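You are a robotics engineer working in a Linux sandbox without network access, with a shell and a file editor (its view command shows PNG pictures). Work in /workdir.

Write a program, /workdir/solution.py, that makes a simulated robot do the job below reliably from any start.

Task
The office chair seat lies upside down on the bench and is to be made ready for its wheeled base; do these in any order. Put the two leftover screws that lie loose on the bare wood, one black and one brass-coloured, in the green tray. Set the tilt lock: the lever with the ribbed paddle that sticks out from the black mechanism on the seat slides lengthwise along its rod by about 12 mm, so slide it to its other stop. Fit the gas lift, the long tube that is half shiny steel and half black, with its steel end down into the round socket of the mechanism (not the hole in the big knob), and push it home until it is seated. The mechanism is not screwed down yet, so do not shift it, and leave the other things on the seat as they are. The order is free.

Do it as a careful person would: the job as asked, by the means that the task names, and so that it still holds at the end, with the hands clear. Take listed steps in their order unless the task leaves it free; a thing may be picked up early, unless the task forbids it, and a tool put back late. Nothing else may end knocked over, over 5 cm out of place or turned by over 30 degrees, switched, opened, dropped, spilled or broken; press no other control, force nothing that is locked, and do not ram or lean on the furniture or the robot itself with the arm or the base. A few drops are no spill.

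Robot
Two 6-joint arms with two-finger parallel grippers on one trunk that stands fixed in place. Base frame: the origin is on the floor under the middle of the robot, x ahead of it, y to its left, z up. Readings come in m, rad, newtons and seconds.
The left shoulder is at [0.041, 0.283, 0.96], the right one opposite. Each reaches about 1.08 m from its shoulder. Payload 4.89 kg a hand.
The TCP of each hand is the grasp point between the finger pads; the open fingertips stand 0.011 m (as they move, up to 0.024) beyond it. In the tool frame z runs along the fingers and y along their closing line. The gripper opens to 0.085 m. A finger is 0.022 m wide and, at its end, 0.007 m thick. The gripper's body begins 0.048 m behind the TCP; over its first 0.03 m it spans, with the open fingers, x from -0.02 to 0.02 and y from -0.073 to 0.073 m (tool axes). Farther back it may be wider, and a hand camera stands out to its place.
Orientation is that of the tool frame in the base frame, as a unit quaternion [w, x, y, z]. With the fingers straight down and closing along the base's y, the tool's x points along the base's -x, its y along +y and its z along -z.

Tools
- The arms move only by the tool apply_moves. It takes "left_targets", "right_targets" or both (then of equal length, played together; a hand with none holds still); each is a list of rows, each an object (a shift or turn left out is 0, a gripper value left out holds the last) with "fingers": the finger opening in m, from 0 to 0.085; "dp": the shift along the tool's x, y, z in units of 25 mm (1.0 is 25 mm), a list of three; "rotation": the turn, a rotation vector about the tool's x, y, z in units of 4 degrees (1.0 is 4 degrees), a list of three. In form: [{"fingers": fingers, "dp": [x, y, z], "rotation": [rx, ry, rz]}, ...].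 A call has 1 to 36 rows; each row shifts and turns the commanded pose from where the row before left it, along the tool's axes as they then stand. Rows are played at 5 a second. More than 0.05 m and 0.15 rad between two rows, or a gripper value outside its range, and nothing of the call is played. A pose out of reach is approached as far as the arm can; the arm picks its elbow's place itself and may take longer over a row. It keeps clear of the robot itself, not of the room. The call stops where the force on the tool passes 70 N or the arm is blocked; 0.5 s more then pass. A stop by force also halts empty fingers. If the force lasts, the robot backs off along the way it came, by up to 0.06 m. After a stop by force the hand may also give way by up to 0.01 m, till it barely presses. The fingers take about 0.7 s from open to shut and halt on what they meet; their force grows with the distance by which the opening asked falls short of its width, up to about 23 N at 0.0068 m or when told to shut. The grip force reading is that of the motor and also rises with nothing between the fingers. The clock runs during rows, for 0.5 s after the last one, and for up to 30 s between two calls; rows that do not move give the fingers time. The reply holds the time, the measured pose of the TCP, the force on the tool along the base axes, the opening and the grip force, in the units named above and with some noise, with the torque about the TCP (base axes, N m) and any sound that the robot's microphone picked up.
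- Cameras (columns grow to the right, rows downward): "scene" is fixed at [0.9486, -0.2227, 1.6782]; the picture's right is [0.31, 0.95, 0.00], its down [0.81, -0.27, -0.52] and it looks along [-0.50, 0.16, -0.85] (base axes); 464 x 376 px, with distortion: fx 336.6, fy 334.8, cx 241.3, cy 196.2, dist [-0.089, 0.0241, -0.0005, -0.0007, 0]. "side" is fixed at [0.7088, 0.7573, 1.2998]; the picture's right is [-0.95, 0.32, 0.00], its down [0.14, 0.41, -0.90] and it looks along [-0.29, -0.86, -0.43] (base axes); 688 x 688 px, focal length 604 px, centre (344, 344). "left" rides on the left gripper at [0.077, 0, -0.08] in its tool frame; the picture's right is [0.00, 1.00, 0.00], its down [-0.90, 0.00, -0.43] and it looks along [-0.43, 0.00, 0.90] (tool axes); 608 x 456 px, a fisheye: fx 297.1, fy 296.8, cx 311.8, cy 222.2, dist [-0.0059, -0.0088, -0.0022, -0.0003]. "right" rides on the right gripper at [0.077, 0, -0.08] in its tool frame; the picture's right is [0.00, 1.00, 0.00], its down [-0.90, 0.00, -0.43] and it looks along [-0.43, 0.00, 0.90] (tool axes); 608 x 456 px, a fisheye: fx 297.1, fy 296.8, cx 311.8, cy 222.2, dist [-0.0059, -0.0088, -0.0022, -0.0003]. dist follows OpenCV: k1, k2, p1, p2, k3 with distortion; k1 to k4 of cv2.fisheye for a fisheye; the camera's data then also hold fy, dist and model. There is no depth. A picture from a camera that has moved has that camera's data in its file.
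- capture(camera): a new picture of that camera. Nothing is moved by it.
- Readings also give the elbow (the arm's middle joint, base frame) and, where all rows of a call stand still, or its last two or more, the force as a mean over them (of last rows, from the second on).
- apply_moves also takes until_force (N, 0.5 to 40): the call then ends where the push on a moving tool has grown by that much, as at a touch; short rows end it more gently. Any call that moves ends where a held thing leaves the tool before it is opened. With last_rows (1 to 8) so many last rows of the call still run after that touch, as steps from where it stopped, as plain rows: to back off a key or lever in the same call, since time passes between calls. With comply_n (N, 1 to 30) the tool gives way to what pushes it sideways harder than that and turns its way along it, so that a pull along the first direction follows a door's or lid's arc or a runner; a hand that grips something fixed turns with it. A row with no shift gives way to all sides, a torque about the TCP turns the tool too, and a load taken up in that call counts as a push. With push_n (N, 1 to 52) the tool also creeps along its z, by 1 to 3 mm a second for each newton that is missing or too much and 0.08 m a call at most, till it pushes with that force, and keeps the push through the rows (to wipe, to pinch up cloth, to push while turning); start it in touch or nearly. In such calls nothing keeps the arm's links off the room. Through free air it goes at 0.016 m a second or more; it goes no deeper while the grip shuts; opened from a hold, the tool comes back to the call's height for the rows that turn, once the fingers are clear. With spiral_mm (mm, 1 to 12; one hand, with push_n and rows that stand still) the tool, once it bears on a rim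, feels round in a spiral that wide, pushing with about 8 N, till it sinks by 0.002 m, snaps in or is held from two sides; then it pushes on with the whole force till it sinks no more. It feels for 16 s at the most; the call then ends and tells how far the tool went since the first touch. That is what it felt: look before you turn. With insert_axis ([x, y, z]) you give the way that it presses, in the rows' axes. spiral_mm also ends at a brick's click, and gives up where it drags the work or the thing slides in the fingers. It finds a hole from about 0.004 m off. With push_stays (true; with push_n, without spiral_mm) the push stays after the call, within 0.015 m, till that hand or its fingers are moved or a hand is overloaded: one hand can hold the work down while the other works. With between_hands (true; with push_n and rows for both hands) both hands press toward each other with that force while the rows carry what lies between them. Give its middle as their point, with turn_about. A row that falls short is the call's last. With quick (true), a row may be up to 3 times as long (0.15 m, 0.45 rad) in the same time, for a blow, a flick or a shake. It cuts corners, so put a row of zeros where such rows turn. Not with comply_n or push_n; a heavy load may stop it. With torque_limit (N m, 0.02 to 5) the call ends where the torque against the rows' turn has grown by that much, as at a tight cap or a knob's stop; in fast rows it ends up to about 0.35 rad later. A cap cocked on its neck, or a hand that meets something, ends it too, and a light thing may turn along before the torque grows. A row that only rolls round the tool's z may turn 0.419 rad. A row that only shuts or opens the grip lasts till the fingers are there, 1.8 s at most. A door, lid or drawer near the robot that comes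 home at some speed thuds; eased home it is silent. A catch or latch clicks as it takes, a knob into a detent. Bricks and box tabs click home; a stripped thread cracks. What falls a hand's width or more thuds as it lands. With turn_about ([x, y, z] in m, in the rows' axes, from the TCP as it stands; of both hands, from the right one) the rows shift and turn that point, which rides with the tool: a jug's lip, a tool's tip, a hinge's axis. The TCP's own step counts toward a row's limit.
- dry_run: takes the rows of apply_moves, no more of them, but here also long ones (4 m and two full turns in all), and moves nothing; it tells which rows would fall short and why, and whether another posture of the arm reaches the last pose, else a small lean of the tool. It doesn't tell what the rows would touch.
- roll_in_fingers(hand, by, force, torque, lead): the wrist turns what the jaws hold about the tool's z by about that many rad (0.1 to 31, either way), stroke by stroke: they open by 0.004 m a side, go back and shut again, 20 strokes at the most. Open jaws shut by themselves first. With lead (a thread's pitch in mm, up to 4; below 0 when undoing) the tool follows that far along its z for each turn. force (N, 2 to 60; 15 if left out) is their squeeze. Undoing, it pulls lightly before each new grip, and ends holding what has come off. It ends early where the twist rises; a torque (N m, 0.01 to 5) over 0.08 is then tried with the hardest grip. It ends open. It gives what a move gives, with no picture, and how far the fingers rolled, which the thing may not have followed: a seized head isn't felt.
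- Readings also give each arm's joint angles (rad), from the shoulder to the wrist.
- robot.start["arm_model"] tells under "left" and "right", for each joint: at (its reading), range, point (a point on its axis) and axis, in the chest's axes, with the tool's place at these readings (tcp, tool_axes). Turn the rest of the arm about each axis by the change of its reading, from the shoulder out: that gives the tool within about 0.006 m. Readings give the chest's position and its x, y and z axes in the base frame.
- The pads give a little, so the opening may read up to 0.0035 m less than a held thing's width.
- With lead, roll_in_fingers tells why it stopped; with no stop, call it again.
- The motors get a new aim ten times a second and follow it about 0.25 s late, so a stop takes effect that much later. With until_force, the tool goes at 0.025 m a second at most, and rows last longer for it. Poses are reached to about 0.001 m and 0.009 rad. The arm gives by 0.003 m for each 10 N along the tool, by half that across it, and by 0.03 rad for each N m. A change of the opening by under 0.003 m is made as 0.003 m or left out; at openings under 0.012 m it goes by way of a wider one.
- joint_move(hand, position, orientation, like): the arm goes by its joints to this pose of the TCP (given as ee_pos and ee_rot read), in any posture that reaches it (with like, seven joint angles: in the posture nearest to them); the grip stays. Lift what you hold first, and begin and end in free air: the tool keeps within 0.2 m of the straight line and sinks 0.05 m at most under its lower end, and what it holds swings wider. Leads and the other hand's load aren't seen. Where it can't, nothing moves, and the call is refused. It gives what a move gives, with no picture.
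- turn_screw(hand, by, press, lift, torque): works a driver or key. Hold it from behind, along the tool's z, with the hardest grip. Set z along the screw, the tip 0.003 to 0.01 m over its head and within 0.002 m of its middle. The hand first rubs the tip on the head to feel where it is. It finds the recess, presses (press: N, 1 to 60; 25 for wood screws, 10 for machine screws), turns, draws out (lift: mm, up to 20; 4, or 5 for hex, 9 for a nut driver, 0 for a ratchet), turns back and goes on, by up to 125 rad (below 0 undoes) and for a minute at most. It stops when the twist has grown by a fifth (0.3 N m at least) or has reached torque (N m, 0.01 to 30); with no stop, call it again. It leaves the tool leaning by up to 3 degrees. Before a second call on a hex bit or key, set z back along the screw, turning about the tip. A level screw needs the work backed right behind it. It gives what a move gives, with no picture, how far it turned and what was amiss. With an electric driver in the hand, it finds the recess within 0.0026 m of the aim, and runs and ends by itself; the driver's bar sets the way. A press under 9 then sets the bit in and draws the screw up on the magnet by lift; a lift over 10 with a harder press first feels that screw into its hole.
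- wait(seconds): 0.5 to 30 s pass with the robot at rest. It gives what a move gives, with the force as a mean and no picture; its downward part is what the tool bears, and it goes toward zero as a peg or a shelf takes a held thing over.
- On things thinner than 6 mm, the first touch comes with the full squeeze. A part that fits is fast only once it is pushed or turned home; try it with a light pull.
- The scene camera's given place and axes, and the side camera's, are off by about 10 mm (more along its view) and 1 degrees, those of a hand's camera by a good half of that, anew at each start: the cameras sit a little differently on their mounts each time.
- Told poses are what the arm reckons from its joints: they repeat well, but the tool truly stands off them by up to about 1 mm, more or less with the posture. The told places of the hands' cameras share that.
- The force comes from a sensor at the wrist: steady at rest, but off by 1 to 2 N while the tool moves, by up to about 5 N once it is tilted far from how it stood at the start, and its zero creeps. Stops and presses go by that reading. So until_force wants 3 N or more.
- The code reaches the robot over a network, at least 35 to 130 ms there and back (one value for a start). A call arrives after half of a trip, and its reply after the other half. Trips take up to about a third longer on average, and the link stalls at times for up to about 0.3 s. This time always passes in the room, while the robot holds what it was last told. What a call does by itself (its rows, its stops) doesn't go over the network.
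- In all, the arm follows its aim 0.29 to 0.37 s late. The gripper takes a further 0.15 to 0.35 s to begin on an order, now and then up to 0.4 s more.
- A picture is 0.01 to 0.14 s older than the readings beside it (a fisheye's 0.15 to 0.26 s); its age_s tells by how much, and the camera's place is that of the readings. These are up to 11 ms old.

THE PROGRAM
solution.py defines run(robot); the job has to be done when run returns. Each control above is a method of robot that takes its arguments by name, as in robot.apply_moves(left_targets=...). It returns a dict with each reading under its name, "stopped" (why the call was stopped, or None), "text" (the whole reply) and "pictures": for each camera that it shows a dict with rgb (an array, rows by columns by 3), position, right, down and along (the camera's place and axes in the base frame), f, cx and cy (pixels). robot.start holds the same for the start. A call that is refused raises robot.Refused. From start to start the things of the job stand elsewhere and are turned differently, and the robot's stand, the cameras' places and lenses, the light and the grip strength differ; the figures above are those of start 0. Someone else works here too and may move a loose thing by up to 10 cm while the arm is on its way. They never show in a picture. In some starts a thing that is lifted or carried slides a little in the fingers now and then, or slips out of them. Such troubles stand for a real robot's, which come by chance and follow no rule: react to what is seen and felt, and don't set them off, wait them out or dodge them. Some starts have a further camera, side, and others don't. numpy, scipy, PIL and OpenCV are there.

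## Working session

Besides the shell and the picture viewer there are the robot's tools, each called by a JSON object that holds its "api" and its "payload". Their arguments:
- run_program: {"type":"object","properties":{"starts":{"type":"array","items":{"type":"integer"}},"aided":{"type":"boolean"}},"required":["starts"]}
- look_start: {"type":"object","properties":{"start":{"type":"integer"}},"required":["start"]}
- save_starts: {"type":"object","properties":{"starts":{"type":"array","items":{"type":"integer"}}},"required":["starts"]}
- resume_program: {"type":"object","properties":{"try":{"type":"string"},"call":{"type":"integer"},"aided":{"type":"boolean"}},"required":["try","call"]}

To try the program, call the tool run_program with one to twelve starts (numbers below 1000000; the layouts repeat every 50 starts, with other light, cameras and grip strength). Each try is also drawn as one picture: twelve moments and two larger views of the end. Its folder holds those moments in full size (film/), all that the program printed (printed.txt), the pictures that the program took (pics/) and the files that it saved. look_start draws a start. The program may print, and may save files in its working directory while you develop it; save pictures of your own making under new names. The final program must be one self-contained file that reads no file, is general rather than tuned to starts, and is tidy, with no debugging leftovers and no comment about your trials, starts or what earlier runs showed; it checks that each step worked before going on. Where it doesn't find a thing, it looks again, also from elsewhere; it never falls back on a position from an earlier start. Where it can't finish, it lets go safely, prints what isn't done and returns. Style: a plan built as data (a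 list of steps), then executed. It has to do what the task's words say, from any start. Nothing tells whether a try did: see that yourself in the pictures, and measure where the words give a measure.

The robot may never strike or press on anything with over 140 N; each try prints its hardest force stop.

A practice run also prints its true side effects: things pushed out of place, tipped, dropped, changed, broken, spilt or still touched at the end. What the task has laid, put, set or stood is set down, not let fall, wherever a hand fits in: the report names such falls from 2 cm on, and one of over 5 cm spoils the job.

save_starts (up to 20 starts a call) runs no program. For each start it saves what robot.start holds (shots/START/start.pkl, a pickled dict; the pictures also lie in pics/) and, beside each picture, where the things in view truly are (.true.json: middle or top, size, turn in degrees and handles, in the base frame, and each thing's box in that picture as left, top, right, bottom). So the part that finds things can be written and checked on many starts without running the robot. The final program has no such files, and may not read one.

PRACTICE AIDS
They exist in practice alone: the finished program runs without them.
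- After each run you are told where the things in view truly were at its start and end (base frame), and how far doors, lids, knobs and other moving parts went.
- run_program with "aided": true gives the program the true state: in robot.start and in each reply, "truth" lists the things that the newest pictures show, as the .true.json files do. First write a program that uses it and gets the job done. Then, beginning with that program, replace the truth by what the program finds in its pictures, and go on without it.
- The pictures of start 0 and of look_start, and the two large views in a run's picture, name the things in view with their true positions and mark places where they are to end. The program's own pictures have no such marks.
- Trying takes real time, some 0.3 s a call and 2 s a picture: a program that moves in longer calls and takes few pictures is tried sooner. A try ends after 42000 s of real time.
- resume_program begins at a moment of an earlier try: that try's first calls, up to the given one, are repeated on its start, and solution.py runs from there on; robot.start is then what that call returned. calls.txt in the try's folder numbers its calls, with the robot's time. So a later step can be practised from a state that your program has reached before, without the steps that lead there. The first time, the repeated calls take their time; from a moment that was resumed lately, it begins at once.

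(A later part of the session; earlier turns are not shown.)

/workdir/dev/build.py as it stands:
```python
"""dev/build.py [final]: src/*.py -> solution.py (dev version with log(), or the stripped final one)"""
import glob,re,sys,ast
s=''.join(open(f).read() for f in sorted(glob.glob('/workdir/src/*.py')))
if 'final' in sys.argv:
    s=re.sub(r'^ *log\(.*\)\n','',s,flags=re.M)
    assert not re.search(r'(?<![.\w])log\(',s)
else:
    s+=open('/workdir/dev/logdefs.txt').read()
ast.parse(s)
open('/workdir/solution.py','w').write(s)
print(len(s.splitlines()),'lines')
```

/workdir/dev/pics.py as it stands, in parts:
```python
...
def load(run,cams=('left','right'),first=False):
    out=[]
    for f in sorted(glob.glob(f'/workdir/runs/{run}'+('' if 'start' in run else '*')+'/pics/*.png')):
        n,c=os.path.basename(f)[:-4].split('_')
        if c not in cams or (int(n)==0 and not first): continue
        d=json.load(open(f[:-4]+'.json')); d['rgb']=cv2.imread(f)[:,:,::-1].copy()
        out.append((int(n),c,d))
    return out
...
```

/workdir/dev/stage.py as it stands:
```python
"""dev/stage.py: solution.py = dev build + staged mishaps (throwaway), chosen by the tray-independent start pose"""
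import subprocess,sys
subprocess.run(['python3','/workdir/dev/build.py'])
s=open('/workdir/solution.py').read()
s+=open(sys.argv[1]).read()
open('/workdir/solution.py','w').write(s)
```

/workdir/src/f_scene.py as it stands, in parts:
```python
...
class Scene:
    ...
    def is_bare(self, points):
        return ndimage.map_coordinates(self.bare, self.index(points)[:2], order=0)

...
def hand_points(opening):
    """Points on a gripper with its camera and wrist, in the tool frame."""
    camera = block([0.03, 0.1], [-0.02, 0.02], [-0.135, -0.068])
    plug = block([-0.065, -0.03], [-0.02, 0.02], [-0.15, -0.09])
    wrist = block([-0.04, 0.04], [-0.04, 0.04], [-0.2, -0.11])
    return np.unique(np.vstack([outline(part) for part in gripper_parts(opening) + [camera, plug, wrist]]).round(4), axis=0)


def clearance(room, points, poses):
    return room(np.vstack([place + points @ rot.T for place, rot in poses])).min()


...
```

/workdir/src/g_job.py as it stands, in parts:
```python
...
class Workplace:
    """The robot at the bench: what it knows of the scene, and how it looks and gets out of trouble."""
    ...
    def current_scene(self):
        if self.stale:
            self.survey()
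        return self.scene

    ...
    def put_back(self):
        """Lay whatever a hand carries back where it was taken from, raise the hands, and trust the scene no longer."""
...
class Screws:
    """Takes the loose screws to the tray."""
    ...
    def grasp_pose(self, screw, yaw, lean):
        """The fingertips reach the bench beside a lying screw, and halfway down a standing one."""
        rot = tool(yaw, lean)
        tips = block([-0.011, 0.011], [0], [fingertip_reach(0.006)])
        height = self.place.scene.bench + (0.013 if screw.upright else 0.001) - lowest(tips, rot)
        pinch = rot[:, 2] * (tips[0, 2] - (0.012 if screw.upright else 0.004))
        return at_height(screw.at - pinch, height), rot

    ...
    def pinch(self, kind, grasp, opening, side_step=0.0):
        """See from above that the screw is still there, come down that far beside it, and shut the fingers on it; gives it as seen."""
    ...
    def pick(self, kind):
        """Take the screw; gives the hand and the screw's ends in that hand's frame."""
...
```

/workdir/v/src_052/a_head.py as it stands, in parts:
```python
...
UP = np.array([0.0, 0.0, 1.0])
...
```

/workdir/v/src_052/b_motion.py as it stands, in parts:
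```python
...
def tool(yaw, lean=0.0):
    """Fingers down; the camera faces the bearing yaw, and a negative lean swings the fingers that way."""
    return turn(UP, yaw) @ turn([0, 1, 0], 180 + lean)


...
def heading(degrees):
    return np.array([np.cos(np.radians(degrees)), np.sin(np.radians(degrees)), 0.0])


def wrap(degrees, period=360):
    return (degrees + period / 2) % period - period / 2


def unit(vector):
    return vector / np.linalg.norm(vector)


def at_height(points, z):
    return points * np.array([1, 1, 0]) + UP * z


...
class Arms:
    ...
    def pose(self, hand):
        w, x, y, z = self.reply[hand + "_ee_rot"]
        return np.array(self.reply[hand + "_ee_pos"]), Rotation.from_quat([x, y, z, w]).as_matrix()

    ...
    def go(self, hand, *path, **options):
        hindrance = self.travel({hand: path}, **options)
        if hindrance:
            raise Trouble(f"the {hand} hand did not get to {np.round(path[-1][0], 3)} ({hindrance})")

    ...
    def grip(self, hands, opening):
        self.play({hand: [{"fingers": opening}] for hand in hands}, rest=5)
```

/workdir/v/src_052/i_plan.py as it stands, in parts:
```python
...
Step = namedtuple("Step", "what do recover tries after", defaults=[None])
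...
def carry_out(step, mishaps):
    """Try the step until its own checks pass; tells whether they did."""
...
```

{"api": "resume_program", "payload": {"try": "052_start5940", "call": 40}}

```text
start 5940: the program ran to its end; ended at 534 s after 236 calls; force stops 0; side effects: none; picture: runs/053_start5940/film.png
truly, at the start (base frame, m): extra long blackened cross-head screw middle [0.465, -0.035, 0.754], turned -90.0 degrees; green parts tray middle [0.395, -0.199, 0.762], turned 93.0 degrees; brass-coloured cross-head screw middle [0.339, 0.191, 0.764], turned 122.0 degrees; tilt lock slide of the height lever middle [0.892, -0.01, 0.861], slid to 0.0 (shut 0.0, open 0.012); tilt housing middle [0.832, -0.053, 0.856], turned to -0.0 degrees (shut 0.0, open 14.0); cross-head screw middle [0.665, -0.265, 0.815], turned -90.0 degrees; scrap of clear wrapping film middle [0.616, -0.225, 0.83], its own corners [[0.596, -0.188, 0.825], [0.586, -0.257, 0.825], [0.635, -0.259, 0.825], [0.644, -0.201, 0.825]], 87% lying open; left front armrest thread middle [0.625, 0.15, 0.79], slid to -0.0 (shut 0.0, open 0.0); gas lift middle [0.535, 0.266, 0.775], turned 90.0 degrees; cross-head screw middle [0.799, -0.274, 0.815], turned -90.0 degrees; height lever middle [0.874, -0.265, 0.87], turned to -0.0 degrees (shut 0.0, open 25.0); black screwdriver middle [0.693, -0.17, 0.838], turned -147.0 degrees; gas lift sleeve middle [0.679, 0.266, 0.775], turned to 0.0 degrees (shut 0.0, open 360.0); cross-head screw middle [0.758, 0.14, 0.815], turned -90.0 degrees; tilt tension knob middle [0.79, -0.047, 0.911], turned to 360.0 degrees (shut 0.0, open 1080.0); long cross-head screw middle [0.706, -0.008, 0.829], turned -37.0 degrees
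truly, at the end (base frame, m): extra long blackened cross-head screw middle [0.39, -0.179, 0.758], turned -108.0 degrees; green parts tray middle [0.391, -0.2, 0.762], turned 95.0 degrees; brass-coloured cross-head screw middle [0.401, -0.222, 0.759], turned 91.0 degrees; tilt lock slide of the height lever middle [0.892, 0.002, 0.861], slid to 0.012 (shut 0.0, open 0.012); tilt housing middle [0.831, -0.053, 0.856], turned to -0.0 degrees (shut 0.0, open 14.0); red screw tray middle [0.58, 0.61, 0.762], turned -90.0 degrees; driver bit middle [0.69, 0.612, 0.77], turned to 0.0 degrees (shut 0.0, open 360.0); screw-in key middle [0.69, 0.682, 0.791], slid to -0.0 (shut 0.0, open 0.003); scrap of clear wrapping film middle [0.615, -0.225, 0.83], its own corners [[0.596, -0.188, 0.825], [0.586, -0.257, 0.825], [0.635, -0.259, 0.825], [0.644, -0.201, 0.825]], 87% lying open; screw-out key middle [0.69, 0.708, 0.791], slid to -0.0 (shut 0.0, open 0.003); blue washer tray middle [0.58, 0.77, 0.762], turned -90.0 degrees; cordless screwdriver middle [0.69, 0.725, 0.77], turned 180.0 degrees
truly, parts that move: tilt lock slide of the height lever slides from 0 (shut) to 12 (open) mm: 0 at the start, 0 to 12 on the way, 12 at the end; tilt housing turns from 0 (shut) to 14 (open) degrees: -0 at the start, -0 to -0 on the way, -0 at the end; left front armrest thread slides from 0 (shut) to 0 (open) mm: -0 at the start, -0 to -0 on the way, -0 at the end; height lever turns from 0 (shut) to 25 (open) degrees: -0 at the start, -0 to -0 on the way, -0 at the end; gas lift sleeve turns from 0 (shut) to 360 (open) degrees: 0 at the start, 0 to 0.1 on the way, 0.1 at the end; tilt tension knob turns from 0 (shut) to 1080 (open) degrees: 360 at the start, 360 to 360 on the way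, 360 at the end; sliding end of the gas lift slides from 0 (shut) to 85 (open) mm: 0.5 at the start, 0.3 to 1 on the way, 1 at the end; driver bit turns from 0 (shut) to 360 (open) degrees: 0 at the start, 0 to 0 on the way, 0 at the end
put the black screw in the tray: no hand fitted around the black screw
stand the gas lift in the socket: the gas lift's sleeve is not in the fingers
all done
```

```bash
cd /workdir && head -40 runs/053_start5940/log.txt | cut -c1-260; ls runs/053_start5940/pics/*.png | sed 's/.*\///' | head -60 | tr '\n' ' '
```

```text
== put the black screw in the tray
scene 0.7495 ([0.395 -0.1995 0.7745] 92.6 0.8802) ([0.5905 0.2645 0.7745] 0.8 0.7379) ([0.8695 -0.053 0.8775] -3 0.8766) {black:([0.412 -0.122 0.7545] 12 False 0.6794) brass:([0.3385 0.1915 0.7755] 0 True 0.7306)}
drag (right 85 0)
close black right 85 0 ([0.4133 -0.1214 0.7545] 12 False 0.703) [1.3 0.6 0]
stopped: stopped in row 13 (right hand): the force on the tool changed by as much as was asked; the commanded pose now lies on the row's line, as far along as the tool got 142.9 [0.4499 0.5198 1.08] [0.4149 -0.1035 0.7686] 0.0853 0.0604
touch [2.25 18.2 -6.046] [0.11 -0.19 0.47]
gripped 0.0384 [0.35 0.3 -0.2456] [-0.25 0.16 -0.01]
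dragged 0.0384 [-0.11 -0.16 -0.07]
TROUBLE Trouble no hand fitted around the black screw
== put the black screw in the tray
scene 0.7493 ([0.391 -0.1995 0.7743] 95 0.8788) ([0.5905 0.2645 0.7743] 0.8 0.7471) ([0.8695 -0.0545 0.8773] -3 0.8845) {black:([0.4175 -0.075 0.7543] 12 False 0.6781) brass:([0.338 0.1905 0.7753] 0 True 0.735)}
close black right 12 0 ([0.4167 -0.0765 0.7543] 12 False 0.8216) [-0.8 -1.5 0]
stopped: stopped in row 8 (right hand): the force on the tool changed by as much as was asked; the commanded pose now lies on the row's line, as far along as the tool got 225.9 [0.4501 0.5198 1.08] [0.4178 -0.0751 0.7731] 0.0853 0.03
touch [0.7 0.55 -1.454] [0.3 -0.34 0.35]
gripped 0.0056 [0.5 0.75 -0.1538] [0.36 -0.3 0.28]
release [0.39 -0.179 0.7805] -0 -1 4
tray ([0.3915 -0.2005 0.7743] 95 0.6188) [0.5 -1 0]
lowered [0.3979 -0.4425 -0.275] 0.0056
in tray black ([0.3915 -0.2005 0.7743] 95 0.941) ([0.3897 -0.1799 0.7563] 0 False 0.8313)
== put the brass screw in the tray
close brass left 0 0 ([0.3379 0.1918 0.7753] 0 True 0.8273) [-0.1 1.3 0]
gripped 0.0116 [0.55 -0.25 -0.1538] [-0.13 -0.29 0.68]
release [0.4051 -0.2206 0.7871] -0 -0.866 4
tray ([0.3905 -0.2 0.7743] 95 0.5199) [-1 0.5 0]
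lowered [0.4134 -0.5677 0.6184] 0.0116
in tray brass ([0.392 -0.2 0.7743] 95 0.908) ([0.4014 -0.2214 0.7563] 174 False 0.8934)
== stand the gas lift in the socket
way [0.4975 0.2632 0.9993] 0.8
lift close ([0.59 0.2665 0.7743] 0.8 0.582) [-0.5 2.007 0] [0.6125 0.2648 0.7743]
taken 0.0504
held 0.0015 0.5754
heard: thud
stopped: stopped in row 7 (left hand): the held thing left the tool; the commanded pose is now the measured one 309.5 [0.617 0.2651 0.8795] [0.4507 -0.5186 1.081] 0 0.0853
TROUBLE Trouble the gas lift's sleeve is not in the fingers
== stand the gas lift in the socket
scene 0.749 ([0.391 -0.1995 0.774] 95 0.8599) ([0.602 0.319 0.774] 4.2 0.7273) ([0.8695 -0.0545 0.877] -5 0.896) {black:None brass:None}
way [0.5092 0.3122 0.999] 4.2
lift close ([0.601 0.321 0.774] 3.4 0.5837) [-0.9991 1.97 0] [0.6239 0.3206 0.774]
taken 0.0504
held 0.0015 0.5474
053_left.png 054_right.png 056_left.png 057_right.png 060_left.png 061_right.png 063_left.png 064_right.png 067_left.png 068_right.png 070_left.png 071_right.png 074_left.png 075_right.png 077_left.png 078_right.png 083_right.png 105_left.png 106_right.png 109_left.png 110_right.png 112_left.png 113_right.png 115_left.png 116_right.png 119_left.png 120_right.png 122_left.png 123_right.png 125_left.png 126_right.png 129_left.png 130_right.png 135_right.png 148_right.png 154_right.png 157_right.png 161_left.png 170_left.png 177_left.png 179_left.png 186_left.png 192_left.png 199_left.png 200_right.png 202_left.png 203_right.png 205_left.png 206_right.png 209_left.png 210_right.png 212_left.png 213_right.png 215_left.png 216_right.png 218_left.png 219_right.png 221_left.png 222_right.png 230_left.png 
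```

```bash
cd /workdir && cat > dev/st6.py <<'E'


def run(robot):
    """Test only: leave the black screw against the tray or by the seat, then stow it."""
    mode = int(abs(robot.start["left_ee_pos"][0]) * 1e4) % 6
    place = Workplace(robot)
    arms, screws = place.arms, Screws(place)
    scene = place.current_scene()
    screw, tray = scene.screws["black"], scene.tray
    if mode < 4:
        hand, ends = screws.pick("black")
        p, r = arms.pose(hand)
        quarter = max(range(4), key=lambda q: heading(tray.angle + 90 * q) @ unit(screw.at - tray.at + np.array([-0.03, 0.03, 0])))
        normal, deep = tray.angle + 90 * quarter, (0.065, 0.045)[quarter % 2]
        skew = (0, 15, 30, 45)[mode]
        gap = 0.005 + 0.0195 * np.sin(np.radians(skew))
        yaw = wrap(normal + 90 + skew, 180)
        q = at_height(tray.at + heading(normal) * (deep + gap), p[2] + 0.028)
        arms.go(hand, (p + UP * 0.11, r), (q + UP * 0.08, tool(yaw)), (q, tool(yaw)), stride=0.02)
        arms.grip([hand], 0.02)
        print("staged at tray, skew", skew)
    else:
        hand = "right"
        screws.pinch("black", (hand, screw.angle % 180 - 90, 0), 0.06)
        p, r = arms.pose(hand)
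        room = scene.room("black")
        yaw, lean = (175, 15) if mode == 4 else (160, 30)
        for dx in np.arange(0.12, 0, -0.002):
            q, rq = screws.grasp_pose(screw._replace(at=screw.at + np.array([dx, 0, 0])), yaw, lean)
            if scene.is_bare((screw.at + np.array([dx + 0.004, 0, 0]))[None]).all() and clearance(room, hand_points(0.06), [(q, rq)]) > 0.002:
                break
        back = q + heading(yaw) * 0.04
        arms.go(hand, (p + UP * 0.13, r), (back + UP * 0.13, rq), (back + UP * 0.03, rq), (q + UP * 0.003, rq), stride=0.015)
        arms.grip([hand], 0.06)
        print("staged at seat", dx)
    place.load = None
    screws.tried.clear()
    place.put_back()
    mishaps = (Trouble, robot.Refused, ValueError, IndexError, cv2.error)
    print(carry_out(Step("black", partial(screws.stow, "black"), place.put_back, 5), mishaps))
E
python3 dev/stage.py dev/st6.py; dev/py - <<'E'
import pickle,glob
out={}
for f in sorted(glob.glob('/workdir/shots/*/start.pkl'),key=lambda f:int(f.split('/')[-2])):
    s=pickle.load(open(f,'rb')); out.setdefault(int(abs(s["left_ee_pos"][0])*1e4)%6,[]).append(int(f.split('/')[-2]))
print(out)
E
```

```text
1524 lines
{5: [0, 5, 6, 13, 16, 17, 34], 3: [1, 8, 9, 19, 23, 27, 31, 32], 2: [2, 15, 24, 28], 0: [3, 7, 11, 18, 21], 4: [4, 22, 25, 30, 33], 1: [10, 12, 14, 20, 26, 29]}
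```

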